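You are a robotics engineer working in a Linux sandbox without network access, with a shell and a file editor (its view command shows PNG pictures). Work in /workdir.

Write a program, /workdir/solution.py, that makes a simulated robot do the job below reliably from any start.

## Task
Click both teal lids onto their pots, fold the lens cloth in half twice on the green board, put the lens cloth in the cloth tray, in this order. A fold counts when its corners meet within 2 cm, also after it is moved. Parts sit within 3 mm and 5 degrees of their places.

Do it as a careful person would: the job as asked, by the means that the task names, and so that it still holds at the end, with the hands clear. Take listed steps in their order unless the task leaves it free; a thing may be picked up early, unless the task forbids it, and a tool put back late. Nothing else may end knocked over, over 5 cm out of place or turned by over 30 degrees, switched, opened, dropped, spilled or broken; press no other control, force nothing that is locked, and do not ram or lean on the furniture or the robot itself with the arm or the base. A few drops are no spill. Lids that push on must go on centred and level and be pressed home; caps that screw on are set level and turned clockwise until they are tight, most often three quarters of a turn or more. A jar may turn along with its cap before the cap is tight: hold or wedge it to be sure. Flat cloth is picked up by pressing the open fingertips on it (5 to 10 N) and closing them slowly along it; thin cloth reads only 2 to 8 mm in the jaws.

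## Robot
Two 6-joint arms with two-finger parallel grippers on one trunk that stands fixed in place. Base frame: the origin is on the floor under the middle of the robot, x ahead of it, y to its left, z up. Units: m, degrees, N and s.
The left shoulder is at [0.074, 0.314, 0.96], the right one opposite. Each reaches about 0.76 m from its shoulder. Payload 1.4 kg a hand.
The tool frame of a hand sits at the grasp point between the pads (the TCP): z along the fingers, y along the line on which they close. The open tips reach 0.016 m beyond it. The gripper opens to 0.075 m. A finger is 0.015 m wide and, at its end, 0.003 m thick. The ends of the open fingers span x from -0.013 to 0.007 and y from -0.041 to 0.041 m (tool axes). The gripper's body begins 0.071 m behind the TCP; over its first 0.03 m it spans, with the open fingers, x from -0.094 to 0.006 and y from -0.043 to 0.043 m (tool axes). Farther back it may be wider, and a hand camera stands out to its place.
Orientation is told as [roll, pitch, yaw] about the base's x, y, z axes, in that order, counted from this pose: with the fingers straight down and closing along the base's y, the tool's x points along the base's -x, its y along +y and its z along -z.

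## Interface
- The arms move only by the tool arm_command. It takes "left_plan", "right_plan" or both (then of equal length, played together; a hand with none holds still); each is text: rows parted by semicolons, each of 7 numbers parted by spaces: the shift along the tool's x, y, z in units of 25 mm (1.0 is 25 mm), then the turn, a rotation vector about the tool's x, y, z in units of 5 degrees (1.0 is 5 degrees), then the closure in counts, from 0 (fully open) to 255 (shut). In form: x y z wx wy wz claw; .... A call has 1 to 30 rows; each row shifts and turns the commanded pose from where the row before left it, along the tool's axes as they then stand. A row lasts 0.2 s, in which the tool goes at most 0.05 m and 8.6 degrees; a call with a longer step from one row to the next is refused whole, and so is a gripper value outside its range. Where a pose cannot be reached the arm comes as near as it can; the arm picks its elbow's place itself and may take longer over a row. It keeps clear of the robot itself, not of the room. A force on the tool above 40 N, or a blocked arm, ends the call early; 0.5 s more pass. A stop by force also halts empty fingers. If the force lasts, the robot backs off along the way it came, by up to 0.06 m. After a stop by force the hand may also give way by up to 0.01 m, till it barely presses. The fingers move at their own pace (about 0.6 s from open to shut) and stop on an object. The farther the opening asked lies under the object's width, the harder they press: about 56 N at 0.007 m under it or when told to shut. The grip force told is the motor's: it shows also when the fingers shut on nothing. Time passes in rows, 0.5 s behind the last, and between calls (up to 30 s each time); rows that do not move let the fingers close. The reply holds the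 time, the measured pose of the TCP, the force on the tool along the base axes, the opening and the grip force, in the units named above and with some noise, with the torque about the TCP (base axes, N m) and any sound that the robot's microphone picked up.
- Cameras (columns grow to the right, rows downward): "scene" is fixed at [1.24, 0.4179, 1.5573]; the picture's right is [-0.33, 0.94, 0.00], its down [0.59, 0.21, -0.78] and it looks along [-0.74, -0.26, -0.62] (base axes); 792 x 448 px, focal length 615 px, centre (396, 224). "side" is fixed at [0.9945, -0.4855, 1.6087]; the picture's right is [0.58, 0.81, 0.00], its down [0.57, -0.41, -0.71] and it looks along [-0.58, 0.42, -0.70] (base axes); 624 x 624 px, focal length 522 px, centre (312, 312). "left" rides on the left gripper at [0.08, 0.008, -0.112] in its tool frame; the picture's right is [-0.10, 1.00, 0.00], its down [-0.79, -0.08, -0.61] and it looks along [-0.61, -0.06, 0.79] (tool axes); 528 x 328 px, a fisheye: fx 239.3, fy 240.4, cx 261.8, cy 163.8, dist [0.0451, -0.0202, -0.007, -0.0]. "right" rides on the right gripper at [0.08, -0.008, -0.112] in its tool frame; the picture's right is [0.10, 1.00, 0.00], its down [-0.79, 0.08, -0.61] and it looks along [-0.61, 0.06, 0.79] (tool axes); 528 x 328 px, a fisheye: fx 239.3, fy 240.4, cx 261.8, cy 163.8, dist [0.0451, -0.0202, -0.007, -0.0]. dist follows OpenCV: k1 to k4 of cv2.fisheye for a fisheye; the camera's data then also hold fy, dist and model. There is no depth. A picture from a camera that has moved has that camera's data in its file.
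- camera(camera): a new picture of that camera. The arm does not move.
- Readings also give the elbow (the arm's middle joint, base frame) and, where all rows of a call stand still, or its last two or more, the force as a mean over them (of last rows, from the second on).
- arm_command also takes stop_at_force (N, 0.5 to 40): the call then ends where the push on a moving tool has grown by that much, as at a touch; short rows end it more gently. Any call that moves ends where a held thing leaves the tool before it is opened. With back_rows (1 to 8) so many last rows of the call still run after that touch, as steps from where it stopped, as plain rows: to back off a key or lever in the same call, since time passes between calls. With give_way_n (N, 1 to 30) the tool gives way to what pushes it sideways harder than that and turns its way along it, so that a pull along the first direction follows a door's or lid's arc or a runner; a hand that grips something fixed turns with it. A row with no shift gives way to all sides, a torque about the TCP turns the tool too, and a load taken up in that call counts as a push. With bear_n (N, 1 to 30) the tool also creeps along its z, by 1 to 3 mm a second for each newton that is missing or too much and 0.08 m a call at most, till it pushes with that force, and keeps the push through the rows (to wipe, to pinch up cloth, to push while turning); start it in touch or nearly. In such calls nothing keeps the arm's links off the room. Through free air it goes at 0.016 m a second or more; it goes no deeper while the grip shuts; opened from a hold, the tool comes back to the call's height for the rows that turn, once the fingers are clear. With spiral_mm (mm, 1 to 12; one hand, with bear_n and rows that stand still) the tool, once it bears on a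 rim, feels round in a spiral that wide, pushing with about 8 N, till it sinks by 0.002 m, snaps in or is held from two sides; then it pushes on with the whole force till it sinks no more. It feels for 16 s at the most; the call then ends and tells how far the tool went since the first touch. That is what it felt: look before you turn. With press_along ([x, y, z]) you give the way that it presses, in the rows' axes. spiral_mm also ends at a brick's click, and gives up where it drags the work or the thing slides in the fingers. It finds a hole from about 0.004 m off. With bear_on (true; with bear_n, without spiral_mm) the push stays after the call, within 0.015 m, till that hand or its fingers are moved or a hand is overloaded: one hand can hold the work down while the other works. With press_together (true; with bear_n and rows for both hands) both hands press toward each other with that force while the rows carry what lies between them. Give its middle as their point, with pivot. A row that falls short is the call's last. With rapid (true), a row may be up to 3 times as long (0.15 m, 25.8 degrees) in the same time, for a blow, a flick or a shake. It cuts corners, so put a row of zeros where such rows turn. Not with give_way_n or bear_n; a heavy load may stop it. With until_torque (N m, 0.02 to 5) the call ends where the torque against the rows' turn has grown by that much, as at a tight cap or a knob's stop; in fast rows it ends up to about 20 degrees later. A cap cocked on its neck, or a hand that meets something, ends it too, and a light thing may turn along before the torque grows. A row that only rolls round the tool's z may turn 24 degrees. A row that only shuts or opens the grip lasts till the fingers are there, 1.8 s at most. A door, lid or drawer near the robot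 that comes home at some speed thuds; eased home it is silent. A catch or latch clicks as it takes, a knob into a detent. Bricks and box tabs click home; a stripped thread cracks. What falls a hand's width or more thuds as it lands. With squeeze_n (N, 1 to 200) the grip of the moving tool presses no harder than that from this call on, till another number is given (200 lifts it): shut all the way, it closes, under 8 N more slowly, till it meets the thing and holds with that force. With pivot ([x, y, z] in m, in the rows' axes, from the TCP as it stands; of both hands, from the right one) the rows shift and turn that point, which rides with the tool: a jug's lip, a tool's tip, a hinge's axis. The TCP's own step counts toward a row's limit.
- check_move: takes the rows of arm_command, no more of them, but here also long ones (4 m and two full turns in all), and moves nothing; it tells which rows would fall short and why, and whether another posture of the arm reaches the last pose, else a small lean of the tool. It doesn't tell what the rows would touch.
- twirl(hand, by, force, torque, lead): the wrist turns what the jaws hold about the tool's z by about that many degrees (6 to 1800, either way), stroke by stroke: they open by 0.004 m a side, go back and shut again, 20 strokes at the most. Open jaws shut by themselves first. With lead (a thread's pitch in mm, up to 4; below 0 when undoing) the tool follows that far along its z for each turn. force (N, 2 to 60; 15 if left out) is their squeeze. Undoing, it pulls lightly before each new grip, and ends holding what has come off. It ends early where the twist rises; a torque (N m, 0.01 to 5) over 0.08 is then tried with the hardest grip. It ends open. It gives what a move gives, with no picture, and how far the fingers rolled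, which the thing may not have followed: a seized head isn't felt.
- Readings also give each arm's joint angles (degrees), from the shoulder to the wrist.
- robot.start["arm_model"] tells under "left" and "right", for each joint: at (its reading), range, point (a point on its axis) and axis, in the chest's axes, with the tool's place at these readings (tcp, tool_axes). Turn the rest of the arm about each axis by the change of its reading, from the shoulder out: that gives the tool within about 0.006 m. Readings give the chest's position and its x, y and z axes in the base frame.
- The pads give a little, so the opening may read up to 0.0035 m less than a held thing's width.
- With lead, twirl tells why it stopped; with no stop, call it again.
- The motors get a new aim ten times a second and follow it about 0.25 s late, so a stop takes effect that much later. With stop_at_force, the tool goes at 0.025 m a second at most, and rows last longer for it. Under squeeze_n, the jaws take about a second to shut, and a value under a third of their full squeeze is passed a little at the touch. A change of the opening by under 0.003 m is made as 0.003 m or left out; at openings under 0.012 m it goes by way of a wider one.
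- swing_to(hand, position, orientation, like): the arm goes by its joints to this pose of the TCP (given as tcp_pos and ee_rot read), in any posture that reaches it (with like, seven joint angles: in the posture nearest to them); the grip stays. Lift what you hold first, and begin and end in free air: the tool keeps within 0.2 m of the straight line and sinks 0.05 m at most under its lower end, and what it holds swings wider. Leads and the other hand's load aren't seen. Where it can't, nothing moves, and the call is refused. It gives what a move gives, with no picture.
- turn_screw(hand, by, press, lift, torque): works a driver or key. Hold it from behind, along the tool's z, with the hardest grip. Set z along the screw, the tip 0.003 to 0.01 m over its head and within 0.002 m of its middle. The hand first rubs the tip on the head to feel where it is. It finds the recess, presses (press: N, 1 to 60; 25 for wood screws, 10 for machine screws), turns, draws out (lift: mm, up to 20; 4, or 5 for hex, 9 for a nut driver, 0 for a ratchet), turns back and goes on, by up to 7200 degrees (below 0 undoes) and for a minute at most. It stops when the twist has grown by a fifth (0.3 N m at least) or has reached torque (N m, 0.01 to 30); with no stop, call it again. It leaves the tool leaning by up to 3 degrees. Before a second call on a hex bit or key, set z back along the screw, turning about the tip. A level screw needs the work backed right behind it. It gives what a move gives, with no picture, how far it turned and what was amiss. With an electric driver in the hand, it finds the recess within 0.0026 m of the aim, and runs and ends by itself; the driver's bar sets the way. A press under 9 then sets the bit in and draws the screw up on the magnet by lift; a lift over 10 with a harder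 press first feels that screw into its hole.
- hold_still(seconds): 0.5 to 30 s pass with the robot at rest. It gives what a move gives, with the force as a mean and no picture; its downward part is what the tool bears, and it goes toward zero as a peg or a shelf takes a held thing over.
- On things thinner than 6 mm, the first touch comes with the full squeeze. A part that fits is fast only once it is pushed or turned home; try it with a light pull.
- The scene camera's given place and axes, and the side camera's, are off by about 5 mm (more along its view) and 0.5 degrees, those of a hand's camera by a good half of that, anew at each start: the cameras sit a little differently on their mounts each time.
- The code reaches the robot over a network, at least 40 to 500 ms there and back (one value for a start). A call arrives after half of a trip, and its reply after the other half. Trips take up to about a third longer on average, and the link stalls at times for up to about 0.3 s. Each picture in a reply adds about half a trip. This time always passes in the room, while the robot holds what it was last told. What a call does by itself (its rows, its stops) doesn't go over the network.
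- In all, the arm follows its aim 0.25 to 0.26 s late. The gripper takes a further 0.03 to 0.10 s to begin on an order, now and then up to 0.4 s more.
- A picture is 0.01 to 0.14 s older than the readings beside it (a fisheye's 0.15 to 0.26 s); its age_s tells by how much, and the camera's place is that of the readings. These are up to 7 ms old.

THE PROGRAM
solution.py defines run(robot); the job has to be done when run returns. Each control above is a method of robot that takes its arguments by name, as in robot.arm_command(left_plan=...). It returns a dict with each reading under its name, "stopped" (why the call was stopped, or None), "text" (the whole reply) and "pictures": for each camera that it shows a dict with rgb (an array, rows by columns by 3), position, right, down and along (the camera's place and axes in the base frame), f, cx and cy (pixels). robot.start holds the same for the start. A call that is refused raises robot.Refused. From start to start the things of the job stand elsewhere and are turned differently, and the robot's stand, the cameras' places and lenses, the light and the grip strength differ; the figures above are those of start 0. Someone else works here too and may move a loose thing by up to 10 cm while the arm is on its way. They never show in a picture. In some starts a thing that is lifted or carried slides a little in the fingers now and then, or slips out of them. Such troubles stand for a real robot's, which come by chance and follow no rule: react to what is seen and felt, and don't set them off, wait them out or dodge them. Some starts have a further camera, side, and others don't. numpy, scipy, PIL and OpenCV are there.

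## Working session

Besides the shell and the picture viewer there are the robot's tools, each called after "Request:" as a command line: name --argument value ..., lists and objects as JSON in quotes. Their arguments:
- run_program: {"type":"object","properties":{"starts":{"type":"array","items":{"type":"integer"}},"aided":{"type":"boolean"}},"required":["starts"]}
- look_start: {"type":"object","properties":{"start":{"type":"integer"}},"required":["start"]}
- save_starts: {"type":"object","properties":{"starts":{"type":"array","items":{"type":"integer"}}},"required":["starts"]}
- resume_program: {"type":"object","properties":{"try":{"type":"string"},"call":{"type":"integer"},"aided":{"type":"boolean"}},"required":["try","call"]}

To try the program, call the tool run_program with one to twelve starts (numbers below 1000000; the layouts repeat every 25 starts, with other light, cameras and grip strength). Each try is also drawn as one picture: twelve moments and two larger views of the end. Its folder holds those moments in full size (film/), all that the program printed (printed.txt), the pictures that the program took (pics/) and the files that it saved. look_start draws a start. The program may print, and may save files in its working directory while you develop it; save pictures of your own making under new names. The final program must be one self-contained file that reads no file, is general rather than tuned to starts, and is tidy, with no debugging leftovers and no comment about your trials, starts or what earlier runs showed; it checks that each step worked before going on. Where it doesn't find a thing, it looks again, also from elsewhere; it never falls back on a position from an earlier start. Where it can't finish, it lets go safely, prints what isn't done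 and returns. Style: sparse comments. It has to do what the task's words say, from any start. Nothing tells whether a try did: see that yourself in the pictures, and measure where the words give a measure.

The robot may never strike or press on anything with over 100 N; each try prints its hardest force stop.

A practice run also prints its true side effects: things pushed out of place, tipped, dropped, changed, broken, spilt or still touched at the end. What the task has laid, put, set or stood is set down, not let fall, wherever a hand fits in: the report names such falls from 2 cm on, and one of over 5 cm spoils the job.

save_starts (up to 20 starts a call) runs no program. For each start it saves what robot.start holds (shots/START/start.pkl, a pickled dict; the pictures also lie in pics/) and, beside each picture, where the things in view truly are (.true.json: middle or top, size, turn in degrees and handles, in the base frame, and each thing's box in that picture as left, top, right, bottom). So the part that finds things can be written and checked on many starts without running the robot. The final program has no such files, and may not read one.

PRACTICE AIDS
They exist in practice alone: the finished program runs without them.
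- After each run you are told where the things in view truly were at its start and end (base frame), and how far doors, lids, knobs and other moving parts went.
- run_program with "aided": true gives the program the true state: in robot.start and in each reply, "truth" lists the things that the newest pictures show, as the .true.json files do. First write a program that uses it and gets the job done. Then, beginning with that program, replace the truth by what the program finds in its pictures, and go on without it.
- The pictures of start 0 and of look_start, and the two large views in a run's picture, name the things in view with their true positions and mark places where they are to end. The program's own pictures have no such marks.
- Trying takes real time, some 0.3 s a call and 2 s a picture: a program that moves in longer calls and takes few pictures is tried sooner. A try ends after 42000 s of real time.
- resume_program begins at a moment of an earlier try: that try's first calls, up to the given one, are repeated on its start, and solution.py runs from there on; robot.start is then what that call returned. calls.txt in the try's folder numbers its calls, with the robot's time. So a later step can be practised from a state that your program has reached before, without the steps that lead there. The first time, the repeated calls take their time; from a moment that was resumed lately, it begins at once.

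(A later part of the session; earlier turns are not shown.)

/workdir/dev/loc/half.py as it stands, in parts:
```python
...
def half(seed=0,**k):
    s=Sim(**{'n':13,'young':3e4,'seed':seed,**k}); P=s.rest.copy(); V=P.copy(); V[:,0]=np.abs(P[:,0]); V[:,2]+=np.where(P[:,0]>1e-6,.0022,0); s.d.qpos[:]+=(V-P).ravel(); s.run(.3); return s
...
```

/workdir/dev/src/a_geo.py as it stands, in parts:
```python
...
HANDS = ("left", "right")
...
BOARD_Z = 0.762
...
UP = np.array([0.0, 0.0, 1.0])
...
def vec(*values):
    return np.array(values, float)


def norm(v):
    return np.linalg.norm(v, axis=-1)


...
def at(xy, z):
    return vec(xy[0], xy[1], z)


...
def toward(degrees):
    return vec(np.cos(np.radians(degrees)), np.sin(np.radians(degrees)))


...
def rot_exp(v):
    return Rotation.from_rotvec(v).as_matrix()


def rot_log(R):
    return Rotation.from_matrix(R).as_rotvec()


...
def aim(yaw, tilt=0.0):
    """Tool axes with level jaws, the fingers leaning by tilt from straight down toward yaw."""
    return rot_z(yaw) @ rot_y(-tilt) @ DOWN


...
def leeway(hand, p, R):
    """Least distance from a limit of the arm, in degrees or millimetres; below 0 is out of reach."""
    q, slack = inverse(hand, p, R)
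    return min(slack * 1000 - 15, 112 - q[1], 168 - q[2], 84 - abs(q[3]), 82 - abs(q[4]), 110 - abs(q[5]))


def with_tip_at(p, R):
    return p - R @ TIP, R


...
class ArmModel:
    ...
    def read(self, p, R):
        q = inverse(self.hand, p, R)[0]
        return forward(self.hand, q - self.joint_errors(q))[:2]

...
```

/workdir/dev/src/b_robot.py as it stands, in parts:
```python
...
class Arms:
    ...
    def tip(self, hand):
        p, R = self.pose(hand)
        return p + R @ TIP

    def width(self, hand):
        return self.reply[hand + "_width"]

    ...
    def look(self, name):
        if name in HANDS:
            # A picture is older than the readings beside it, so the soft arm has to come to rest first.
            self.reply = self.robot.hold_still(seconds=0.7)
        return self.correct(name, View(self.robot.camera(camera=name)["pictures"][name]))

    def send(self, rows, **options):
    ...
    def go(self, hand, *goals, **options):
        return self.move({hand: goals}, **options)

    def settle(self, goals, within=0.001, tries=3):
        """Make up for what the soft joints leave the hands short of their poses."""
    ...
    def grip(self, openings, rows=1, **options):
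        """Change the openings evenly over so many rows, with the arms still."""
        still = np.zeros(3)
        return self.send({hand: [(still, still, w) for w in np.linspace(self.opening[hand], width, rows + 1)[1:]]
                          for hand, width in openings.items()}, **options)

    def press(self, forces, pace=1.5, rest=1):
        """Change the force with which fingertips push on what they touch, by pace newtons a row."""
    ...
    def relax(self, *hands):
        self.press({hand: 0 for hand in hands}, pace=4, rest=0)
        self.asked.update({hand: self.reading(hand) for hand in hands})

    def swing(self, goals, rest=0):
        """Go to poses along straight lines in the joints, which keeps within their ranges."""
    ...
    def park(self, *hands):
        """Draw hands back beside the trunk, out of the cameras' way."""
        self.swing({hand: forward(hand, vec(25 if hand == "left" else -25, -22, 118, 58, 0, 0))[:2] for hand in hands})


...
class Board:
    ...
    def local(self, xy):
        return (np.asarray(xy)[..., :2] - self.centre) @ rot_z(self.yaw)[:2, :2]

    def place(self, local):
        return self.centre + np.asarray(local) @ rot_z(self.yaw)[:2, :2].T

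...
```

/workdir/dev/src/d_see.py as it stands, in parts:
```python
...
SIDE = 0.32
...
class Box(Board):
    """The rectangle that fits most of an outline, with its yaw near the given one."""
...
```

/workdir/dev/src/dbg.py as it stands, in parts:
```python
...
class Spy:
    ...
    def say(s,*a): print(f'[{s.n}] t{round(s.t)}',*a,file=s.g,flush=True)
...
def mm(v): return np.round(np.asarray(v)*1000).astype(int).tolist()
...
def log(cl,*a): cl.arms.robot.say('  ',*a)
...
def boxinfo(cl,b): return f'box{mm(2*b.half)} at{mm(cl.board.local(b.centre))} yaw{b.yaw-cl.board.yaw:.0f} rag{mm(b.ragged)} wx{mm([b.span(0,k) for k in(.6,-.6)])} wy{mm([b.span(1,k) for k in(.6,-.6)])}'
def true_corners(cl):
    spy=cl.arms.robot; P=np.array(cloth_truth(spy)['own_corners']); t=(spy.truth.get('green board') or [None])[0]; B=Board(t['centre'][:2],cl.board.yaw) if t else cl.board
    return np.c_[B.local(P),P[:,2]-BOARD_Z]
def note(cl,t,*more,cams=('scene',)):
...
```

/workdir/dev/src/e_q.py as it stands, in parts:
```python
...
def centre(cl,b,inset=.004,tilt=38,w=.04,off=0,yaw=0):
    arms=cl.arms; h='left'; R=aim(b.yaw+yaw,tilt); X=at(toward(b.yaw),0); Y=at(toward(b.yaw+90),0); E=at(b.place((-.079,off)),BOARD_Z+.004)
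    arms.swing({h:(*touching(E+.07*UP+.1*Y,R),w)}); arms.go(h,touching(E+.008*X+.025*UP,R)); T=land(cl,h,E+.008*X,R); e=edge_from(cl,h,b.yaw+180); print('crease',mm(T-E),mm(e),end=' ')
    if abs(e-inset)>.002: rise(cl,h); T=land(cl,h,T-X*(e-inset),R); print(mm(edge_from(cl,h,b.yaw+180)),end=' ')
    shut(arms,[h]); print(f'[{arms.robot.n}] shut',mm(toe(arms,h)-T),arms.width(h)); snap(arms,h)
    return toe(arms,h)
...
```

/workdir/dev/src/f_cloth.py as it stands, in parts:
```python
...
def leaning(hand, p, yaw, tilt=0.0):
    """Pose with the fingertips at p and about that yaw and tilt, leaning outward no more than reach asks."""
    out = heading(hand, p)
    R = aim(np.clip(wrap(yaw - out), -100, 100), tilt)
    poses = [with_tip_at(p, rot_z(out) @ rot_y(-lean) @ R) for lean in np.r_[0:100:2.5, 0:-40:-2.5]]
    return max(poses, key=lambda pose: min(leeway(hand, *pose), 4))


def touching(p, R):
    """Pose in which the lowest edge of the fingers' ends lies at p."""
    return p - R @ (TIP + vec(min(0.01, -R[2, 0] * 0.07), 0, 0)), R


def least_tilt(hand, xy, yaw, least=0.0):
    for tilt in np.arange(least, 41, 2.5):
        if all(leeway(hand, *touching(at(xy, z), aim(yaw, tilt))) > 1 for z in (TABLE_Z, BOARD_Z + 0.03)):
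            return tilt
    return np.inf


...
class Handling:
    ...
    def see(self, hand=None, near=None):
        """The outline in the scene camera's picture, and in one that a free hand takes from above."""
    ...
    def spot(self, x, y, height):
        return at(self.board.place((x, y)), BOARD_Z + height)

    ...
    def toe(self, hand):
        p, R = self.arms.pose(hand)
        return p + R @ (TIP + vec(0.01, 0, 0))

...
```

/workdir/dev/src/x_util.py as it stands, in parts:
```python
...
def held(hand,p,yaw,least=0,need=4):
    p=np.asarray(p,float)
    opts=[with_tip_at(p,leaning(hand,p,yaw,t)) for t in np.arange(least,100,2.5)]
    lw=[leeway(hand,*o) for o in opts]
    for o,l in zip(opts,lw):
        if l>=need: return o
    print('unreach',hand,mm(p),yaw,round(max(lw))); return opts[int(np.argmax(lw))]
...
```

```bash
cd /workdir/dev; cat src/c_lids.py
```

```text
# ---------------------------------------------------------------- finding lids, pots and the tray

LID_RADIUS, LID_HEIGHT = 0.026, 0.013
POT_RADIUS, POT_Z, POT_GAP = 0.0222, 0.798, 0.080
LOOSE_Z, HOME_Z = TABLE_Z + LID_HEIGHT, 0.803
LEFT_SIDE = Plan((0.25, -0.2), (0.78, 0.6), 0.002)


class Tray(Board):
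    half = vec(0.115, 0.115)
    floor, rim = 0.754, 0.770


def stencil(plan, reach):
    size = int(reach / plan.cell)
    return (np.indices((2 * size + 1,) * 2)[::-1].transpose(1, 2, 0) - size) * plan.cell


def mean_under(image, weights):
    return cv2.filter2D(np.asarray(image, np.float32), -1, weights / np.abs(weights).sum(),
                        borderType=cv2.BORDER_CONSTANT)


def find_tray(view):
    """The square that is grey within and wood without."""
    image, seen = BENCH.draw(view, view.smooth(), 0.76)
    grey, offsets = np.clip(hues(image)[1], -0.35, 0.0) * seen, stencil(BENCH, 0.2)
    best, tray = 0.12, None
    for yaw in range(-45, 45, 3):
        beyond = Tray((0, 0), yaw).beyond(offsets)
        bands = [((low < beyond) & (beyond < high)) * 1.0 for low, high in ((-0.025, 0), (0, 0.02))]
        shares = [mean_under(seen, band) for band in bands]
        inner, outer = (mean_under(grey, band) / (share + 0.05) for band, share in zip(bands, shares))
        score = (inner - outer) * (np.minimum(*shares) > 0.5) * (inner > -0.15) * (BENCH.xy[..., 1] > 0.15)
        if score.max() > best:
            best, tray = score.max(), Tray(BENCH.xy.reshape(-1, 2)[score.argmax()], yaw)
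    return tray


def round_tops(view, z, radius, coloured):
    """Middles of the plain round tops of that size and colour at height z, the clearest first."""
    image, seen = LEFT_SIDE.draw(view, view.smooth(), z)
    offsets = stencil(LEFT_SIDE, radius + 0.006)
    ring = np.exp(-((norm(offsets) - radius) / LEFT_SIDE.cell) ** 2)
    core = (norm(offsets) < radius - 0.005) * 1.0
    gx, gy = (cv2.Sobel(np.log(image + 6), -1, *order) / 8 * seen[..., None] for order in ((1, 0), (0, 1)))
    xx, xy, yy = ((a * b).sum(-1) for a, b in ((gx, gx), (gx, gy), (gy, gy)))
    energy = xx + yy + 0.003
    nx, ny = unit(offsets).transpose(2, 0, 1)
    edges = mean_under((xx - yy) / energy, ring * (nx * nx - ny * ny)) + mean_under(2 * xy / energy, ring * nx * ny)
    score = (edges * 2 / np.pi - mean_under(1 - 0.003 / energy, core)) * seen * coloured(*hues(mean_under(image, core)))
    tops = (score == ndimage.maximum_filter(score, 19)) & (score > 0.34)
    return list(LEFT_SIDE.xy[tops][np.argsort(-score[tops])])


def lids_in(view, z=LOOSE_Z):
    return round_tops(view, z, LID_RADIUS, lambda a, b: a > 0.15)


def pots_in(view):
    return round_tops(view, POT_Z, POT_RADIUS, lambda a, b: (np.abs(a) < 0.17) & (b > -0.22))


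def fit_round(view, top, axes, radius, height, spread):
    """Fit a short cylinder's rims to edges; returns its top's middle, its axes and the share of rim found.

    spread tells how far it may lie from the guess along its three axes (m) and about its first two (radians).
    """
    image = view.smooth(0.6)
    outward = np.c_[toward(np.arange(0, 360, 4)).T, np.zeros(90)]
    facing = outward[outward[:, :2] @ unit((axes.T @ (view.p - top))[:2]) > (0.4 if height else 1)]
    own = np.r_[radius * outward, radius * facing - height * UP]
    ahead = own + 0.001 * np.cross(UP, np.r_[outward, facing])

    def pose(x):
        return top + axes @ (x[:3] * spread[:3]), axes @ rot_exp(np.r_[x[3:] * spread[3:], 0])

    def pixels(x, points=own):
        p, R = pose(x)
        return view.pixel(p + points @ R.T)

    x = np.zeros(5)
    for reach in (6, 4, 2.5, 2):
        guess, steps = pixels(x), np.arange(-reach, reach + 0.01, 0.25)
        normal = unit(pixels(x, ahead) - guess)[:, ::-1] * vec(-1, 1)
        lines, half = guess[:, None] + steps[:, None] * normal[:, None], 0.5 * normal[:, None]
        slope = norm(np.stack([view.sample(image[..., k], lines + half) - view.sample(image[..., k], lines - half)
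                               for k in range(3)], -1))
        nearest = steps[(slope * np.exp(-0.5 * (steps / reach) ** 2)).argmax(1)]
        slope *= np.abs(steps - nearest[:, None]) < 0.8
        offset = steps[slope.argmax(1)]
        found = (np.abs(offset) < reach - 0.1) & (slope.max(1) > 3) & view.inside(guess)

        def misses(x):
            return (((pixels(x) - guess) * normal).sum(1) - offset) * found

        x = least_squares(lambda x: np.r_[reach / 4 * np.arctan(4 * misses(x) / reach), 0.7 * x], x).x
    return (*pose(x), np.mean(found & (np.abs(misses(x)) < 0.8)))


def close_up(view, near, z, lid):
    """Top of the lid or bare pot that a hand's picture shows nearest to where it was thought to be."""
    size = (LID_RADIUS, LID_HEIGHT) if lid else (POT_RADIUS, 0)
    for xy in sorted(lids_in(view, z) if lid else pots_in(view), key=lambda xy: norm(xy - near)):
        top, _, share = fit_round(view, at(xy, z), np.eye(3), *size, vec(0.008, 0.008, 0.005, 0.01, 0.01))
        if share > 0.6 and abs(top[2] - z) < 0.016 and norm(xy - near) < 0.15:
            return top if lid else view.on_level(view.pixel(top), z)
    return None


def views(arms, hand, places):
    """Pictures from the fixed cameras with the hand out of their way, then from the hand over these places."""
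    arms.park(hand)
    for name in arms.fixed:
        yield arms.look(name)
    for xy in places:
        arms.swing({hand: overhead(arms, hand, at(xy, TABLE_Z), 0.32)}, rest=2)
        yield arms.look(hand)


def overhead(arms, hand, target, height):
    """A pose in reach from which the hand's camera sees target from as straight above as it can."""
    shift, turn = arms.models[hand].camera_mount()
    now, clear = inverse(hand, *arms.aimed(hand))[0], unit(vec(0, -0.38, 1))
    own = np.c_[vec(1, 0, 0), np.cross(clear, vec(1, 0, 0)), clear]
    for back in np.arange(0, 0.5, 0.03):
        eye = target + at(-back * toward(heading(hand, target)), height)
        along, poses = unit(target - eye), []
        for yaw in range(-180, 180, 15):
            right = unit(np.cross(at(toward(yaw), 0), along))
            R = np.c_[right, np.cross(along, right), along] @ own.T @ turn.T
            if leeway(hand, eye - R @ shift, R) > 2:
                poses.append((eye - R @ shift, R))
        if poses:
            return min(poses, key=lambda pose: np.abs(inverse(hand, *pose)[0] - now).max())
    raise Trouble("a place to be looked at is out of reach")


LEFT_PLACES = [(0.47, 0.2), (0.42, 0.35), (0.45, 0.05), (0.6, 0.25), (0.47, 0.5)]


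def search(arms, hand, places, finder, what):
    for view in views(arms, hand, places):
        found = finder(view)
        if found is not None:
            return found
    raise Trouble(what + " could not be found")


# ---------------------------------------------------------------- putting the lids on

class Lids:
    """Takes each lid with the left hand, leaning as far as its pot's distance asks, and presses it home."""

    hand = "left"
    OPEN = 0.068

    def __init__(self, arms, board):
        self.arms, self.board = arms, board
        self.set_on, self.pressed = 0, []
        self.holder = self.taken_from = None

    def run(self):
        for _ in range(12):
            bare, covered, loose = self.survey()
            if len(covered) < len(self.pressed):
                self.pressed = [xy for xy in self.pressed if any(norm(xy - p) < 0.03 for p in covered)]
            if len(covered) > len(self.pressed):
                self.press_again(max(covered, key=lambda xy: sum(norm(xy - p) for p in self.pressed)))
            elif bare:
                tilt = self.tilt_for(bare[0])
                top = at(loose[0], self.board.height(loose[0]) + LID_HEIGHT)
                held = self.take(top, tilt, bare + covered + loose[1:])
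                if held:
                    self.put_on(held, bare[0], tilt)
            else:
                return
        raise Trouble("a lid would not go onto its pot")

    def reaches(self, pot, tilt, margin):
        R = aim(heading(self.hand, pot), tilt)
        return all(leeway(self.hand, *self.over(at(pot, z), R)) > margin for z in (HOME_Z, HOME_Z + 0.075))

    def tilt_for(self, pot):
        return next((tilt for tilt in range(20, 40, 2) if self.reaches(pot, tilt, 4)), 40)

    def survey(self):
        """The bare pots, the farthest first, the covered pots and the loose lids."""
        def doubt(pair):
            (a, lid_a), (b, lid_b) = pair
            moved = 0 if self.holder is None else norm((a + b) / 2 - self.holder)
            off = abs(norm(a - b) - POT_GAP)
            return off + moved + 0.02 * (lid_a + lid_b) + (off > 0.008) + (lid_a + lid_b > self.set_on)

        pots = None
        for view in views(self.arms, self.hand, LEFT_PLACES):
            tops = [(xy, False) for xy in pots_in(view)] + [(xy, True) for xy in lids_in(view, HOME_Z)]
            pots = min((pair for pair in combinations(tops, 2) if doubt(pair) < 0.2), key=doubt, default=pots)
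            if pots:
                bare, covered = ([xy for xy, lid in pots if lid == wanted] for wanted in (False, True))
                loose = [xy for xy in lids_in(view) if all(
                    norm(view.on_level(view.pixel(at(xy, LOOSE_Z)), HOME_Z)[:2] - p) > 0.03 for p in covered)]
                if loose or not bare:
                    self.holder = np.mean(bare + covered, 0)
                    return sorted(bare, key=lambda xy: -norm(xy - BASE[self.hand][:2])), covered, loose
        raise Trouble("a lid or its pot could not be found")

    @staticmethod
    def over(top, R):
        """Pose of the hand about a lid with that top, the fingers' ends just above its lower rim."""
        sunk = 0.005 * -R[2, 2] + 0.008 * abs(R[2, 0])
        return top + UP * (max(sunk - 0.0045, 0) - LID_HEIGHT / 2) - R @ vec(-0.001, 0, 0.011), R

    def free_aim(self, top, tilt, others):
        """Axes in reach that keep the fingers and the camera off the neighbours."""
        def merit(twist):
            p, R = self.over(top, aim(heading(self.hand, top) + twist, tilt))
            gaps = [0.012]
            for part, size in (((0, 0.04, 0.01), 0.006), ((0, -0.04, 0.01), 0.006), ((0.08, 0, -0.112), 0.04)):
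                point = p + R @ part
                if point[2] - size < HOME_Z:
                    gaps += [norm(point[:2] - xy) - LID_RADIUS - size for xy in others]
                if point[2] - size < BOARD_Z and self.board.beyond(top) > 0:
                    gaps.append(self.board.beyond(point) - size)
            reach = min(leeway(self.hand, p + UP * rise, R) for rise in (0, 0.08))
            return min(reach, 1) + 1000 * min(gaps) - abs(twist) / 40

        return aim(heading(self.hand, top) + max(range(-90, 91, 15), key=merit), tilt)

    def take(self, top, tilt, others):
        """Grip a lid; returns its top's middle and its axes in the tool frame."""
        arms, hand = self.arms, self.hand
        for _ in range(3):
            R = self.free_aim(top, tilt, others)
            arms.swing({hand: (*self.over(top + 0.08 * UP, R), self.OPEN)}, rest=2)
            seen = close_up(arms.look(hand), top[:2], top[2], lid=True)
            if seen is None:
                return None
            moved, top = norm(seen - top) > 0.02, seen
            if moved:
                continue
            arms.go(hand, self.over(top + 0.02 * UP, R), step=0.03, rest=1)
            seen = close_up(arms.look(hand), top[:2], top[2], lid=True)
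            if seen is not None and norm(seen - top) < 0.01:
                break
            arms.go(hand, self.over(top + 0.08 * UP, R))
        else:
            return None
        top = self.taken_from = seen
        arms.settle({hand: self.over(top + 0.015 * UP, R)}, 0.002, 1)
        arms.go(hand, self.over(top, R), step=0.01, rest=1)
        p, Q = arms.pose(hand)
        say_hand(arms, hand, 'at lid'); arms.robot.say('   off', mm(p - self.over(top, R)[0]))  # DEBUG
        arms.grip({hand: 0.0}, squeeze_n=38)
        arms.go(hand, self.over(top + 0.03 * UP, R), self.over(at(top, 0.865), R), step=0.025, rest=1)
        if self.holding():
            return Q.T @ (top - p) * vec(1, 0, 1), Q.T @ rot_z(bearing(Q[:, 1]) - 90)
        arms.grip({hand: self.OPEN})
        return None

    def holding(self):
        return 0.044 < self.arms.width(self.hand) < 0.056

    def in_hand(self, view, held):
        """Where the lid sits in the fingers now; it may have slid."""
        p, R = view.tool
        fits = []
        for shift in ((0, 0, 0), (4, 0, 0), (-4, 0, 0), (0, 0, 4), (0, 0, -4), (9, 0, 0), (-9, 0, 0)):
            fits.append(fit_round(view, p + R @ (held[0] + held[1] @ shift / 1000), R @ held[1], LID_RADIUS,
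                                  LID_HEIGHT, vec(0.003, 0.003, 0.003, 0.01, 0.1)))
            if fits[-1][2] > 0.7:
                break
        top, axes, share = max(fits, key=lambda fit: fit[2])
        self.arms.robot.say('   in hand', mm(held[0]), mm(R.T @ (top - p)), np.round(np.degrees(rot_log((R @ held[1]).T @ axes)), 1), round(share, 2), len(fits))  # DEBUG
        return (R.T @ (top - p), R.T @ axes) if share > 0.5 else held

    def put_on(self, held, pot, tilt):
        arms, hand = self.arms, self.hand
        target = at(pot, POT_Z)

        def holding_at(rise):
            R = rot_z(heading(hand, target)) @ held[1].T
            return target + UP * (HOME_Z - POT_Z + rise) - R @ held[0], R

        for _ in range(5):
            arms.go(hand, holding_at(0.075), step=0.03, rest=2)
            if not self.holding():
                break
            view = arms.look(hand)
            held, seen = self.in_hand(view, held), close_up(view, target[:2], POT_Z, lid=False)
            if seen is None:
                target[:2] = self.find_pot_again(target)
                continue
            moved, target = norm(seen[:2] - target[:2]) > 0.015, seen
            if not self.reaches(target, tilt, -10):
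                break
            if moved:
                continue
            arms.go(hand, holding_at(0.016), step=0.025, rest=1)
            arms.settle({hand: holding_at(0.014)}, 0.0007)
            arms.heard = ""
            arms.go(hand, holding_at(0), step=0.005)
            arms.press({hand: -4 * UP})
            p, R = arms.pose(hand)
            gap = (p + R @ held[0])[2] - holding_at(0)[0][2] - (holding_at(0)[1] @ held[0])[2]
            say_hand(arms, hand, 'set'); arms.robot.say('   gap', mm(gap), mm(p - holding_at(0)[0]), arms.robot.lids())  # DEBUG
            if gap < 0.0045 and self.holding():
                self.press_home((12, 19))
                arms.grip({hand: self.OPEN - 0.004})
                arms.go(hand, holding_at(0.07), step=0.025)
                self.set_on += 1
                self.pressed += [target[:2]] * ("snap" in arms.heard)
                return
            arms.press({hand: 0})
        self.put_down(held)

    def find_pot_again(self, target):
        for name in self.arms.fixed:
            for xy in pots_in(self.arms.look(name)):
                if norm(xy - target[:2]) < 0.15:
                    return xy
        return target[:2] - 0.03 * toward(heading(self.hand, target))

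    def press_home(self, forces):
        """Press in steps till the lid snaps; leaning a little with the fingers spares the soft wrist."""
        arms, hand = self.arms, self.hand
        along = unit(-UP + np.clip(-arms.pose(hand)[1][:, 0][2] - 0.18, 0, 0.2) * at(toward(heading(hand, arms.tip(hand))), 0))
        for force in forces:
            stopped = arms.press({hand: force * along}, pace=2, rest=2)
            say_hand(arms, hand, f'press {force} {arms.heard}')  # DEBUG
            if stopped or "snap" in arms.heard:
                break
        arms.press({hand: 0}, pace=4)

    def press_again(self, pot):
        """A lid that lies on its pot, but was not heard to click, is pressed from above."""
        arms, hand = self.arms, self.hand
        R = aim(heading(hand, pot), self.tilt_for(pot))
        arms.swing({hand: (*self.over(at(pot, HOME_Z + 0.075), R), self.OPEN)})
        top = close_up(arms.look(hand), pot, HOME_Z, lid=True)
        if top is None or norm(top[:2] - pot) > 0.03:
            return
        arms.heard = ""
        arms.go(hand, (*with_tip_at(top + 0.03 * UP, R), 0.02), with_tip_at(top + 0.006 * UP, R), step=0.015)
        arms.settle({hand: with_tip_at(top + 0.006 * UP, R)}, 0.002, 1)
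        self.press_home((19, 25, 31, 37))
        arms.go(hand, with_tip_at(top + 0.06 * UP, R))
        if "snap" not in arms.heard:
            print("A lid was pressed as hard as is safe, but no click was heard.")
        self.pressed.append(pot)

    def put_down(self, held):
        """Set a lid that would not go on back where it lay."""
        arms, hand = self.arms, self.hand
        if self.holding():
            top = self.taken_from
            R = rot_z(heading(hand, top)) @ held[1].T
            arms.go(hand, (at(top, 0.87) - R @ held[0], R), (top - R @ held[0], R), step=0.025, rest=1)
        arms.grip({hand: self.OPEN})
        p, R = arms.aimed(hand)
        arms.go(hand, (at(p, 0.87), R))
```

```bash
cd /workdir/dev; python3 st.py - 80 82 85 86 | cut -c1-220; cat v.py | head -40; python3 - <<'E'
import json
for l in open('/workdir/runs/086_start3/log.jsonl'):
    d=json.loads(l)
    if d['n']==102: print([t for t in d['truth'] if t['name']=='lens cloth'])
E
```

```text
   0 lids@73 pT X[79]is not where it was| m X[98]is not where it was| pTmpT X[147]is not where it was| X[159]is not where it was| t t272
   2  t t196
   3 lids@132 pTmmm X[133]would not be pinched u| pTmpTT X[186]hangs bunched| t t343
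   4 lids@78 pTpTmp^pFpp H57[162] Q47[248] TT84[276]| t t402
   7 lids@106 pTTTmmm X[140]would not be pinched u| pTpTp^ X[197]is out of reach| t t338
  10 lids@112 pT X[107]is not where it was| pT X[133]is not where it was| pTpTp^pF X[203]did not spread flat| t t348
  12 lids@119 pTmpTp^pF X[161]did not spread flat| pTT X[193]is not where it was| t t358
  15 lids@102 pTTT X[101]no corner came within | pTpTp^pFpp H16[191] X[194]the first fold is unev| t t351
  17 lids@93 pTmmpTp^pFpp H7[164] X[167]the first fold is unev| t t320
  20 lids@118 pT X[114]is not where it was| pTT X[146]is not where it was| X[156]is not where it was| X[166]is not where it was| X[176]is not where it was| X[186]is not where it was| X[196]is not where it was| X[206]is n
  21  t t138
  24  t t223
   0 lids@72 pTpTp^pFFFF X[136]did not spread flat| mpTpT X[189]hangs bunched| pTpTpT X[250]hangs bunched| t t473
   2 lids@68 X[56]is out of reach| X[66]is out of reach| X[76]is out of reach| X[86]is out of reach| X[96]is out of reach| X[106]is out of reach| X[116]is out of reach| X[126]is out of reach| X[136]is out of reach| X[146
   3 lids@105 pTpTpTmmpTp^pFFFF X[211]did not spread flat| pTpTp^pFFFF X[300]did not spread flat| t t590
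   4 lids@66 pTmmm X[113]would not be pinched u| pTpTT X[162]is not where it was| pTmmpTpTTmmpT X[295]is not where it was| t t517
   7 lids@70 pTmmm X[114]would not be pinched u| mpTpTmpTmmpTp^pFFFF X[278]did not spread flat| t t492
  10 lids@85 mpTpTp^mpFFFFmmpp H40[201] X[255]only one layer was cau| pTpTpT X[315]hangs bunched| t t522
  12 lids@75 pTmmpTpTp^pFFFF X[179]did not spread flat| pTpTp^pFFFF X[266]did not spread flat| t t505
  15 lids@104 pTmmm X[126]would not be pinched u| mpTpT X[180]is not where it was| mpTmpTp^pFFFF X[294]did not spread flat| t t530
  17 lids@83 pTmmpTpTTT X[141]is not where it was| pTpT X[188]is not where it was| pTpTpTpTTp^pFFFF X[316]did not spread flat| t t672
  20 lids@82 pTpTp^mpFFFF X[160]did not spread flat| pTpTp^pFFFF X[245]did not spread flat| t t416
  21  t t441
  24 lids@86 p t t108
   0 pTpTpTmp^pFFF X[122]did not spread flat| t t253
   2 pTpTTT X[69]is out of reach| fetch p X[99]is out of reach| fetch p X[129]is out of reach| t t232
   3 pTp^mmpFFpp H8[102] X[142]only one layer was cau| t t252
   4 pTp^mp X[68]stopped in row 17 (lef| pTTT X[122]is not where it was| t t260
   7 pTmp^mpFFF X[90]did not spread flat| mmm X[134]would not be pinched u| t t231
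  10 pTpTpTpTp^mmm X[134]would not be pinched u| t t259
  12 pTpTTT X[67]no corner came within | pTp^mpFF X[145]did not spread flat| t t312
  15 pTpTTTp^m X[96]stopped in row 1 (left| t t199
  17 pTTTp^pFFF X[84]did not spread flat| pTTT X[128]no corner came within | t t307
  20 pTpTp^mpFFF X[98]did not spread flat| pTpTpTpTp^mmm X[238]would not be pinched u| t t449
  23 pTpTp^pFFF X[91]did not spread flat| pTp^pFFF X[161]did not spread flat| t t324
  24 pTTp^mmm X[81]would not be pinched u| pTTp^mmpFFpp H6[199] Q23[260] TT27[291]| t t522
import os; os.environ.setdefault('MODS','a_geo b_robot c_lids d_see f_cloth')
exec(open('/workdir/dev/dl.py').read())
def pics(run):
    out=[]; f=open(f'/workdir/runs/{run}/pics.pkl','rb')
    while True:
        try: n,c,d=pickle.load(f)
        except Exception: return out
        d['rgb']=cv2.imdecode(d['rgb'],1)[...,::-1].copy(); out.append((n,c,mkview(d)))
def logs(run): return {d['n']:d for d in map(json.loads,open(f'/workdir/runs/{run}/log.jsonl'))}
def boardof(run): return Board(*pickle.load(open(f'/workdir/runs/{run}/board.pkl','rb')))
def rn(a): r,s=a.split('_'); return f'{int(r):03}_start{s}'
if __name__=='__main__':
    # v.py mode cols size RUN_START:n,n,a-b ...   mode: raw | top (cloth map from above) | crop
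    mode,cols,S=sys.argv[1],int(sys.argv[2]),int(sys.argv[3]); ims=[]
    for a in sys.argv[4:]:
        run,ns=a.split(':'); run=rn(run); L=logs(run); B=boardof(run); P=pics(run); want=[]
        for t in ns.split(','):
            if '-' in t: lo,hi=map(int,t.split('-')); want+=[p for p in P if lo<=p[0]<=hi]
            else: want.append([p for p in P if p[0]<=int(t)][-1])
        for n,c,v in want:
            T=[t for t in L[n]['truth'] if t['name']=='lens cloth']; W=float(os.environ.get('W',.5))
            if mode=='raw': im=cv2.resize(v.rgb,None,fx=S/v.width,fy=S/v.width,interpolation=cv2.INTER_AREA)
            elif mode=='top':
                m=T[0]['centre'][:2] if T else B.centre; im,px=topimg(v,m,W/2,z=.762,cell=W/S)
                try:
                    Sh=Shape([cloth_map(v,B)]); cv2.polylines(im,[px(Sh.rim)],True,(0,0,255),1)
                    for t in Sh.tips(): cv2.circle(im,tuple(px(t.place).tolist()),2,(255,255,255),-1)
                except Trouble: pass
                for j,p in enumerate(T[0]['own_corners'] if T else []): w=tuple(px(p).tolist()); cv2.circle(im,w,3,(255,0,0),1); cv2.putText(im,str(j),w,0,.45,(255,0,0),1)
            else:
                cc=np.array(T[0]['centre'])+vec(0,0,.01); u=v.pixel(cc); k=S/(W*v.focal[0]/norm(cc-v.p))
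                if c in HANDS: u=v.pixel(v.tool[0]+v.tool[1]@TIP); k=S/float(os.environ.get("PX",400))
                o=vec(S/2,S*.42); im=cv2.warpAffine(v.rgb,np.c_[k*np.eye(2),o-k*u],(S,int(S*.8)),flags=cv2.INTER_CUBIC)
                for j,p in enumerate(T[0]['own_corners']): w=tuple(np.round((v.pixel(p)-u)*k+o).astype(int).tolist()); cv2.circle(im,w,3,(255,0,0),1); cv2.putText(im,str(j),w,0,.45,(255,0,0),1)
            ims.append(label(im,f'{run[1:].replace("start","")} {n} {c}'))
    grid(ims,min(cols,len(ims)),'/workdir/dev/s1.png')
[{'name': 'lens cloth', 'centre': [0.445, -0.085, 0.765], 'corners': [[0.51, -0.244, 0.763], [0.516, 0.073, 0.764], [0.36, 0.063, 0.763], [0.357, -0.234, 0.766]], 'top_z': 0.775, 'own_corners': [[0.516, 0.073, 0.764], [0.514, 0.065, 0.763], [0.51, -0.244, 0.763], [0.511, -0.242, 0.763]], 'lies_open': 0.49}]
```

```bash
cd /workdir/dev; cat > src/g_s.py <<'E'

def corners(cl,t,cams=('scene',)):
    for c in cams: cl.arms.look(c)
    P=true_corners(cl); cl.arms.robot.say(t,'GAP',mm(norm(P[:,None]-P[None]).max()),str(mm(P)).replace(' ',''),*[f'{h[0]}:w{cl.arms.width(h)} tip{mm(np.r_[cl.board.local(cl.toe(h)),cl.toe(h)[2]-BOARD_Z])}' for h in cl.held])
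def scoop3(cl,h,edge,out,yaw,inner=.05,gap=.008,force=5,stack=.006,n=5,pics=True):
    a=cl.arms; O=at(toward(out),0); w=min(inner+gap,.075); z=np.zeros(3); I=at(edge,BOARD_Z)-inner*O; mid=I+O*w/2
    R=rot_exp(np.cross(UP,O)*stack/w)@aim(yaw,least_tilt(h,mid,yaw,5))
    a.swing({h:(*touching(mid+.08*UP,R),w)}); a.go(h,touching(mid+.025*UP,R),rest=1); a.settle({h:touching(mid+.02*UP,R)},.001,2); a.go(h,touching(mid+.004*UP,R),step=.006); a.press({h:-force*UP},pace=2)
    inn=lambda:a.tip(h)@O-a.width(h)/2; i0=inn(); pics and a.look(h); lag=.003; tr=[mm(a.tip(h)-mid)]
    for o in list(np.linspace(w,.013,n+1)[1:])+[0]:
        sh=a.asked[h][1].T@O*(-(a.opening[h]-o)/2-lag)
        st=a.send({h:[(sh,z,a.opening[h]),(z,z,o)]},squeeze_n=200); lag=.8*np.clip(inn()-i0,-.005,.005); tr.append((mm(inn()-i0),mm(a.tip(h)[2]-BOARD_Z),a.width(h))); pics and a.look(h)
    a.grip({h:0}); a.relax(h); tr.append((a.width(h),a.reply[h+'_finger_force'])); cl.held[h]=0.; log(cl,'scoop',str(tr).replace(' ',''))
def slay(cl,h='right',inner=.05,dx=0,y0=-.12,over=.015,**k):
    a=cl.arms; s=1 if h=='left' else -1; B=cl.board
    b=Box(cl.see(h).rim,B.yaw); note(cl,'half',boxinfo(cl,b))
    scoop3(cl,h,b.place((dx,s*b.half[1])),b.yaw+90*s,b.yaw,inner,**k)
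    L=SIDE-inner; x=max(-.04,.42-B.centre[0]); P=lambda p,yaw=B.yaw:leaning(h,p,yaw,10)
    here=cl.toe(h); inw=at(toward(b.yaw-90*s),0)
    a.go(h,P(here+.04*UP,b.yaw),step=.012,rest=1); corners(cl,'lift',('scene',h))
    a.go(h,P(here+.1*UP+.03*inw,b.yaw),P(here+.2*UP+.12*inw,b.yaw),P(here+(L+.02)*UP+.2*inw,b.yaw),P(cl.spot(x,y0,L+.02)),step=.03,rest=4); corners(cl,'hang')
    top=L-SIDE/2
    a.go(h,P(cl.spot(x,y0,L)),P(cl.spot(x,y0-s*(SIDE/2+over),top-over)),step=.02,rest=2); corners(cl,'half down')
    a.go(h,*[P(cl.spot(x,y0-s*SIDE/2+s*top*np.sin(t),.015+(top-.015)*np.cos(t))) for t in np.radians([15,40,65,90])],step=.02,rest=2); corners(cl,'laid')
    a.grip({h:.012},3); corners(cl,'open'); del cl.held[h]; here=cl.toe(h)
    a.go(h,P(here+.03*UP-.01*inw),(*P(here+.08*UP-.02*inw),.04),step=.015); a.park(h); corners(cl,'done'); b=Box(cl.see(h).rim,B.yaw); note(cl,'quarter',boxinfo(cl,b))
E
./x 'slay(cl)' g_s.py
```

```text
built
```

Request:
resume_program --try "086_start3" --call 102 --aided true

```text
start 3: the program ran to its end; ended at 275 s after 51 calls; force stops 0; side effects: none; picture: runs/093_start3/film.png
truly, at the start (base frame, m): lens pad holder middle [0.497, 0.203, 0.774], turned -100.0 degrees; teal lid middle [0.386, 0.254, 0.756], turned -82.0 degrees; teal lid middle [0.368, 0.176, 0.756], turned -77.0 degrees; lens cloth middle [0.407, -0.404, 0.773], its own corners [[0.504, -0.349, 0.755], [0.487, -0.452, 0.751], [0.443, -0.432, 0.76], [0.308, -0.344, 0.751]], 25% lying open; green board top [0.461, -0.084, 0.762], turned -91.0 degrees; cloth tray top [0.391, 0.478, 0.754], turned -93.0 degrees; cloth tray middle [0.391, 0.478, 0.76], turned -93.0 degrees; green board middle [0.461, -0.084, 0.756], turned -91.0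 degrees; memory chip middle [0.604, 0.594, 0.757], turned -90.0 degrees; microchip middle [0.604, 0.646, 0.757], turned -90.0 degrees
truly, at the end (base frame, m): lens pad holder middle [0.497, 0.203, 0.774], turned -100.0 degrees; teal lid middle [0.386, 0.254, 0.756], turned -82.0 degrees; teal lid middle [0.368, 0.176, 0.756], turned -77.0 degrees; lens cloth middle [0.425, -0.135, 0.77], its own corners [[0.49, -0.169, 0.763], [0.497, -0.221, 0.763], [0.485, -0.147, 0.767], [0.47, -0.174, 0.776]], 27% lying open; green board top [0.461, -0.084, 0.762], turned -91.0 degrees; cloth tray top [0.391, 0.478, 0.754], turned -93.0 degrees; green board middle [0.461, -0.084, 0.756], turned -91.0 degrees; cloth tray middle [0.391, 0.478, 0.76], turned -93.0 degrees; relay middle [0.599, -0.396, 0.765], turned -82.0 degrees; relay middle [0.635, -0.391, 0.765], turned -82.0 degrees; bottle cap middle [0.748, -0.312, 0.971], turned -125.0 degrees; water bottle middle [0.748, -0.312, 0.864], turned -125.0 degrees; open parts tray middle [0.625, -0.435, 0.767], turned -82.0 degrees; capacitor middle [0.614, -0.479, 0.77], turned -82.0 degrees; capacitor middle [0.647, -0.474, 0.77], turned -82.0 degrees; cordless keyboard middle [0.795, -0.075, 0.764], turned -92.0 degrees
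```

```bash
cd /workdir/dev; cat ../runs/093_start3/notes.txt; W=.45 PX=400 python3 v.py crop 5 320 93_3:5-60
```

```text
[4] t207 half box[159, 311] at[-20, 1] yaw0 rag6 wx[160, 161] wy[316, 309] pairs [-2, -8, -1] [-1, -2, 0] span 312 open 0.49 top 13
[32] t243    scoop [[8,-1,6],(2,6,0.0495),(8,5,0.0396),(11,4,0.0308),(-2,5,0.0209),(-1,5,0.0114),(4,5,0.0029),(0.0029,53.8)]
[36] t247 lift GAP 284 [[53,158,2],[51,151,1],[34,-121,36],[15,-121,44]] r:w0.0027 tip[-34, -94, 39]
[38] t253 hang GAP 290 [[49,-95,20],[46,-135,15],[22,-110,267],[9,-124,302]] r:w0.0027 tip[-50, -118, 284]
[40] t258 half down GAP 211 [[30,-85,1],[38,-137,1],[19,62,68],[8,44,105]] r:w0.0027 tip[-50, 57, 96]
[42] t262 laid GAP 72 [[30,-85,1],[38,-137,1],[24,-66,4],[6,-90,18]] r:w0.0027 tip[-47, -68, 16]
[44] t264 open GAP 73 [[30,-85,1],[38,-137,1],[25,-65,4],[3,-90,14]] r:w0.0116 tip[-49, -68, 13]
[47] t269 done GAP 75 [[30,-85,1],[38,-137,1],[25,-63,5],[10,-90,14]]
[51] t274 quarter box[164, 159] at[-43, -55] yaw0 rag10 wx[163, 152] wy[158, 151] GAP 75 rel[[4,9],[12,-43],[-1,31],[-16,4]] open 0.27 top 35
```

View /workdir/dev/s1.png

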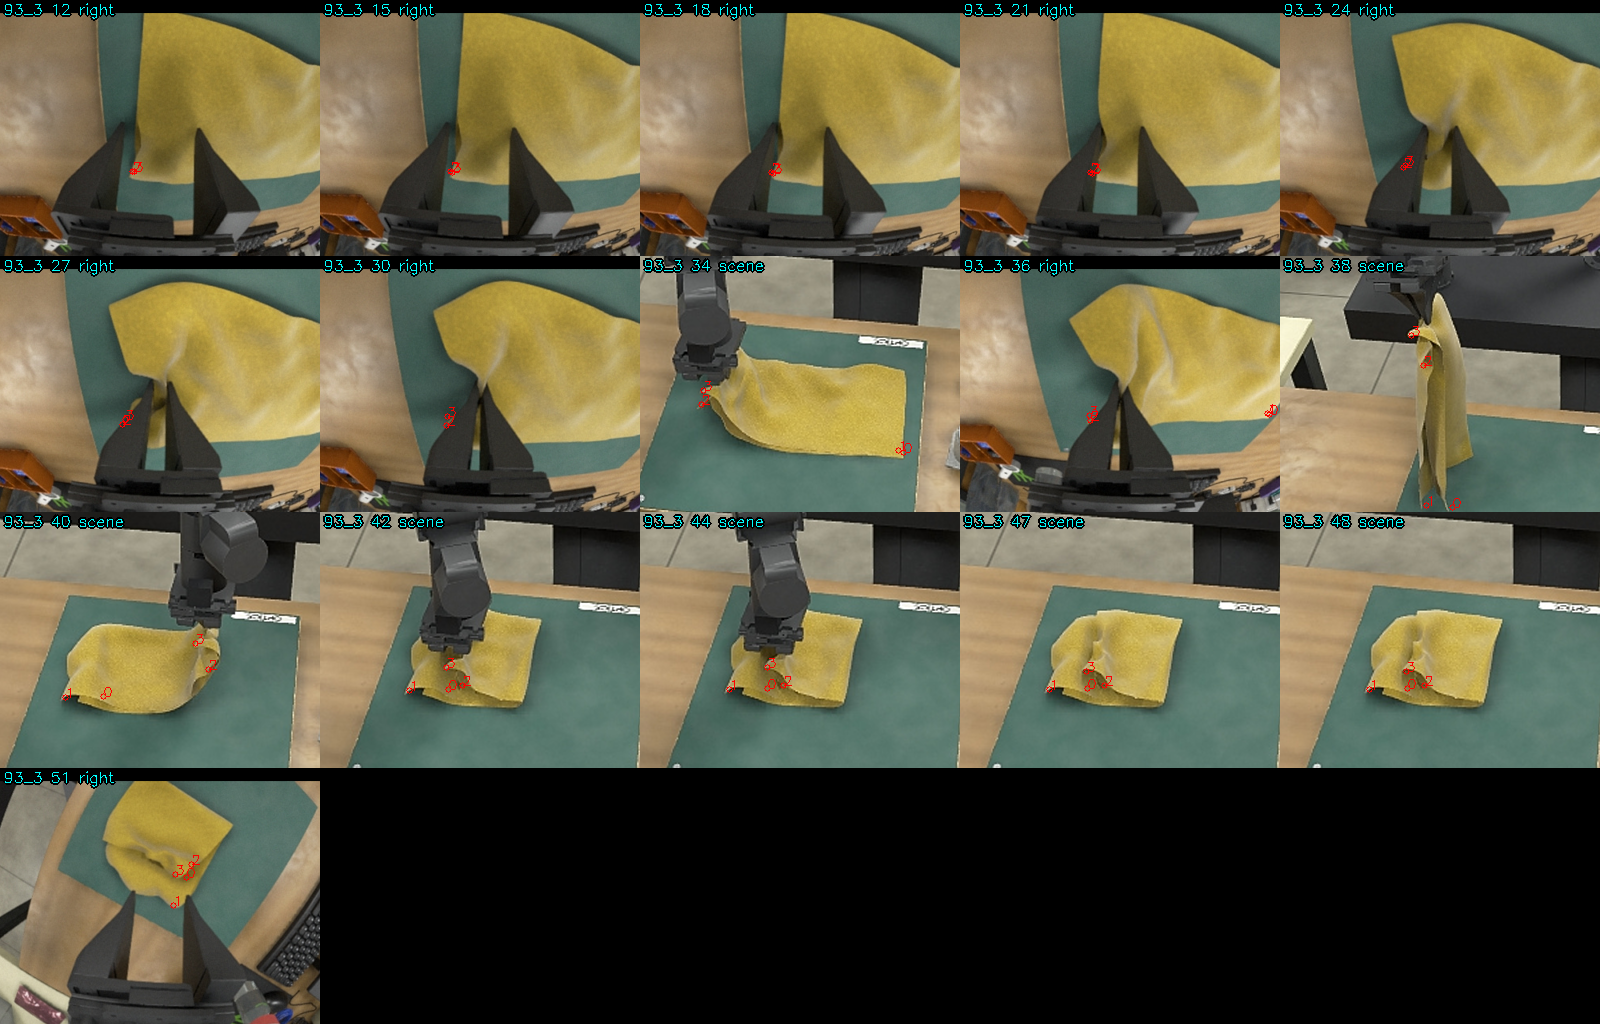

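```bash
cd /workdir/dev; cat >> src/g_s.py <<'E'
def rolled(h,p,yaw,roll,tilt=None):
    """fingers lean toward the left of yaw by roll"""
    Q=lambda t:with_tip_at(p,rot_exp(np.radians(roll)*at(toward(yaw),0))@aim(yaw,t))
    return max((Q(t) for t in np.arange(5,60,2.5)),key=lambda q:min(leeway(h,*q),4))
def flip(cl,h='right',s=-1,inner=.05,dx=0,roll=50,**k):
    a=cl.arms; B=cl.board
    b=Box(cl.see(h).rim,B.yaw); note(cl,'half',boxinfo(cl,b))
    scoop3(cl,h,b.place((dx,s*b.half[1])),b.yaw+90*s,b.yaw,inner,pics=False,**k)
    r=b.half[1]-inner; pt=lambda t,r=r,z=0:at(b.place((dx,s*r*np.cos(np.radians(t)))),BOARD_Z+z+r*np.sin(np.radians(t)))
    a.go(h,*[rolled(h,pt(t),b.yaw,0) for t in(15,35)],step=.015,rest=1); corners(cl,'lift',('scene',h))
    a.go(h,*[rolled(h,pt(t),b.yaw,s*roll*(t-35)/135) for t in(60,90)],step=.02,rest=1); corners(cl,'top')
    a.go(h,*[rolled(h,pt(t),b.yaw,s*roll*(t-35)/135) for t in(115,140)],step=.02,rest=1); corners(cl,'over')
    a.go(h,rolled(h,pt(170,r+.004),b.yaw,s*roll),step=.02,rest=1); corners(cl,'laid')
    a.grip({h:.012},3); corners(cl,'open'); del cl.held[h]
    a.go(h,rolled(h,pt(180,r+.06,.012),b.yaw,s*roll),step=.01); corners(cl,'comb')
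    a.go(h,(*rolled(h,pt(180,r+.08,.08),b.yaw,s*roll/2),.04),step=.02); a.park(h); corners(cl,'done'); b=Box(cl.see(h).rim,B.yaw); note(cl,'quarter',boxinfo(cl,b))
def near_test(cl):
    a=cl.arms
    for roll,tilt in((0,10),(30,10),(50,10)):
        for d in(.14,.11,.08,.05,.03):
            g={h:rolled(h,vec(.45,s*d/2,.9),0,-s*roll) for h,s in(('left',1),('right',-1))}; pl={}
            for h in HANDS:
                p,R=a.asked[h]; P,Q=a.models[h].read(*g[h]); pl[h+'_plan']=' '.join(f'{v:.3f}' for v in np.r_[R.T@(P-p)/.025,np.degrees(rot_log(R.T@Q))/5])+' 255'
            log(cl,roll,d,a.robot.check_move(**pl)['text'][:200])
E
./x 'flip(cl,dx=.02); near_test(cl)' g_s.py
```

```text
built
```

Request:
resume_program --try "086_start3" --call 102 --aided true

```text
start 3: the program ran to its end; ended at 271 s after 54 calls; force stops 0; side effects: none; picture: runs/094_start3/film.png
truly, at the start (base frame, m): lens pad holder middle [0.497, 0.203, 0.774], turned -100.0 degrees; teal lid middle [0.386, 0.254, 0.756], turned -82.0 degrees; teal lid middle [0.368, 0.176, 0.756], turned -77.0 degrees; lens cloth middle [0.407, -0.404, 0.773], its own corners [[0.504, -0.349, 0.755], [0.487, -0.452, 0.751], [0.443, -0.432, 0.76], [0.308, -0.344, 0.751]], 25% lying open; green board top [0.461, -0.084, 0.762], turned -91.0 degrees; cloth tray top [0.391, 0.478, 0.754], turned -93.0 degrees; cloth tray middle [0.391, 0.478, 0.76], turned -93.0 degrees; green board middle [0.461, -0.084, 0.756], turned -91.0 degrees; memory chip middle [0.604, 0.594, 0.757], turned -90.0 degrees; microchip middle [0.604, 0.646, 0.757], turned -90.0 degrees
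truly, at the end (base frame, m): lens pad holder middle [0.497, 0.203, 0.774], turned -100.0 degrees; teal lid middle [0.386, 0.254, 0.756], turned -82.0 degrees; teal lid middle [0.368, 0.176, 0.756], turned -77.0 degrees; lens cloth middle [0.454, 0.019, 0.769], its own corners [[0.513, 0.091, 0.763], [0.514, 0.066, 0.762], [0.498, 0.094, 0.8], [0.485, 0.121, 0.751]], 25% lying open; green board top [0.461, -0.084, 0.762], turned -91.0 degrees; cloth tray top [0.391, 0.478, 0.754], turned -93.0 degrees; green board middle [0.461, -0.084, 0.756], turned -91.0 degrees; cloth tray middle [0.391, 0.478, 0.76], turned -93.0 degrees; cordless keyboard middle [0.795, -0.075, 0.764], turned -92.0 degrees
```

```bash
cd /workdir/dev; cat ../runs/094_start3/notes.txt; W=.45 PX=400 python3 v.py crop 5 320 94_3:5-60
```

```text
[4] t207 half box[160, 311] at[-20, 1] yaw0 rag6 wx[161, 161] wy[316, 309] pairs [-2, -8, -1] [-1, -2, 0] span 312 open 0.49 top 13
[18] t235    scoop [[7,0,6],(3,6,0.0497),(8,5,0.0398),(10,4,0.0302),(0,4,0.02),(-2,4,0.0123),(3,5,0.0036),(0.0023,53.8)]
[22] t239 lift GAP 260 [[54,157,1],[51,151,1],[26,-94,58],[34,-95,63]] r:w0.0023 tip[-12, -80, 53]
[24] t242 top GAP 205 [[53,158,1],[51,151,1],[23,-4,124],[36,-1,126]] r:w0.0023 tip[-8, 3, 107]
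[26] t244 over GAP 126 [[53,161,1],[51,151,1],[12,83,92],[22,89,97]] r:w0.0023 tip[-5, 79, 66]
[28] t247 laid GAP 75 [[53,162,1],[51,151,1],[8,115,40],[13,121,45]] r:w0.0023 tip[-6, 103, 15]
[30] t249 open GAP 73 [[53,162,2],[51,151,1],[17,114,44],[36,114,30]] r:w0.012 tip[-5, 103, 16]
[32] t251 comb GAP 59 [[50,174,1],[51,151,0],[14,164,44],[34,156,34]]
[35] t258 done GAP 63 [[50,176,1],[51,151,0],[35,178,38],[21,205,-11]]
[39] t266 quarter box[165, 156] at[-18, 104] yaw1 rag17 wx[137, 160] wy[174, 128] GAP 63 rel[[11,-2],[12,-27],[-5,1],[-18,28]] open 0.25 top 38
[40] t266    0 0.14 left hand would fall short: row 1 (row 1: the arm would meet the other arm; short by 0.127 m and 10.0 degrees; no clear posture reaches the last pose from here)
right hand would fall short: row 1 (row
[41] t266    0 0.11 left hand would fall short: row 1 (row 1: the arm would meet the other arm; short by 0.147 m and 12.0 degrees; no clear posture reaches the last pose from here)
right hand would fall short: row 1 (row
[42] t266    0 0.08 left hand would fall short: row 1 (row 1: the arm would meet the other arm; short by 0.178 m and 13.0 degrees; no clear posture reaches the last pose from here)
right hand would fall short: row 1 (row
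[43] t266    0 0.05 left hand would fall short: row 1 (row 1: the arm would meet the other arm; short by 0.192 m and 13.0 degrees; no clear posture reaches the last pose from here)
right hand would fall short: row 1 (row
[44] t266    0 0.03 left hand would fall short: row 1 (row 1: the arm would meet the other arm; short by 0.198 m and 12.0 degrees; no clear posture reaches the last pose from here)
right hand would fall short: row 1 (row
[45] t266    30 0.14 right hand would fall short: row 1 (row 1: joint 4 at its end (1 is at the shoulder); short by 0.109 m and 138.0 degrees; another posture of the arm reaches the last pose)
[46] t266    30 0.11 right hand would fall short: row 1 (row 1: joint 4 at its end (1 is at the shoulder); short by 0.096 m and 138.0 degrees; another posture of the arm reaches the last pose)
[47] t266    30 0.08 right hand would fall short: row 1 (row 1: joint 4 at its end (1 is at the shoulder); short by 0.084 m and 138.0 degrees; another posture of the arm reaches the last pose)
[48] t266    30 0.05 right hand would fall short: row 1 (row 1: joint 4 at its end (1 is at the shoulder); short by 0.073 m and 140.0 degrees; another posture of the arm reaches the last pose)
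[49] t266    30 0.03 left hand would fall short: row 1 (row 1: the arm would meet the other arm; short by 0.098 m and 10.0 degrees; no clear posture reaches the last pose from here)
right hand would fall short: row 1 (row
[50] t266    50 0.14 right hand would fall short: row 1 (row 1: joint 4 at its end (1 is at the shoulder); short by 0.117 m and 145.0 degrees; another posture of the arm reaches the last pose)
[51] t266    50 0.11 right hand would fall short: row 1 (row 1: joint 4 at its end (1 is at the shoulder); short by 0.104 m and 146.0 degrees; another posture of the arm reaches the last pose)
[52] t266    50 0.08 right hand would fall short: row 1 (row 1: joint 4 at its end (1 is at the shoulder); short by 0.091 m and 146.0 degrees; another posture of the arm reaches the last pose)
[53] t266    50 0.05 right hand would fall short: row 1 (row 1: joint 4 at its end (1 is at the shoulder); short by 0.078 m and 146.0 degrees; another posture of the arm reaches the last pose)
[54] t266    50 0.03 right hand would fall short: row 1 (row 1: joint 4 at its end (1 is at the shoulder); short by 0.069 m and 146.0 degrees; another posture of the arm reaches the last pose)
```

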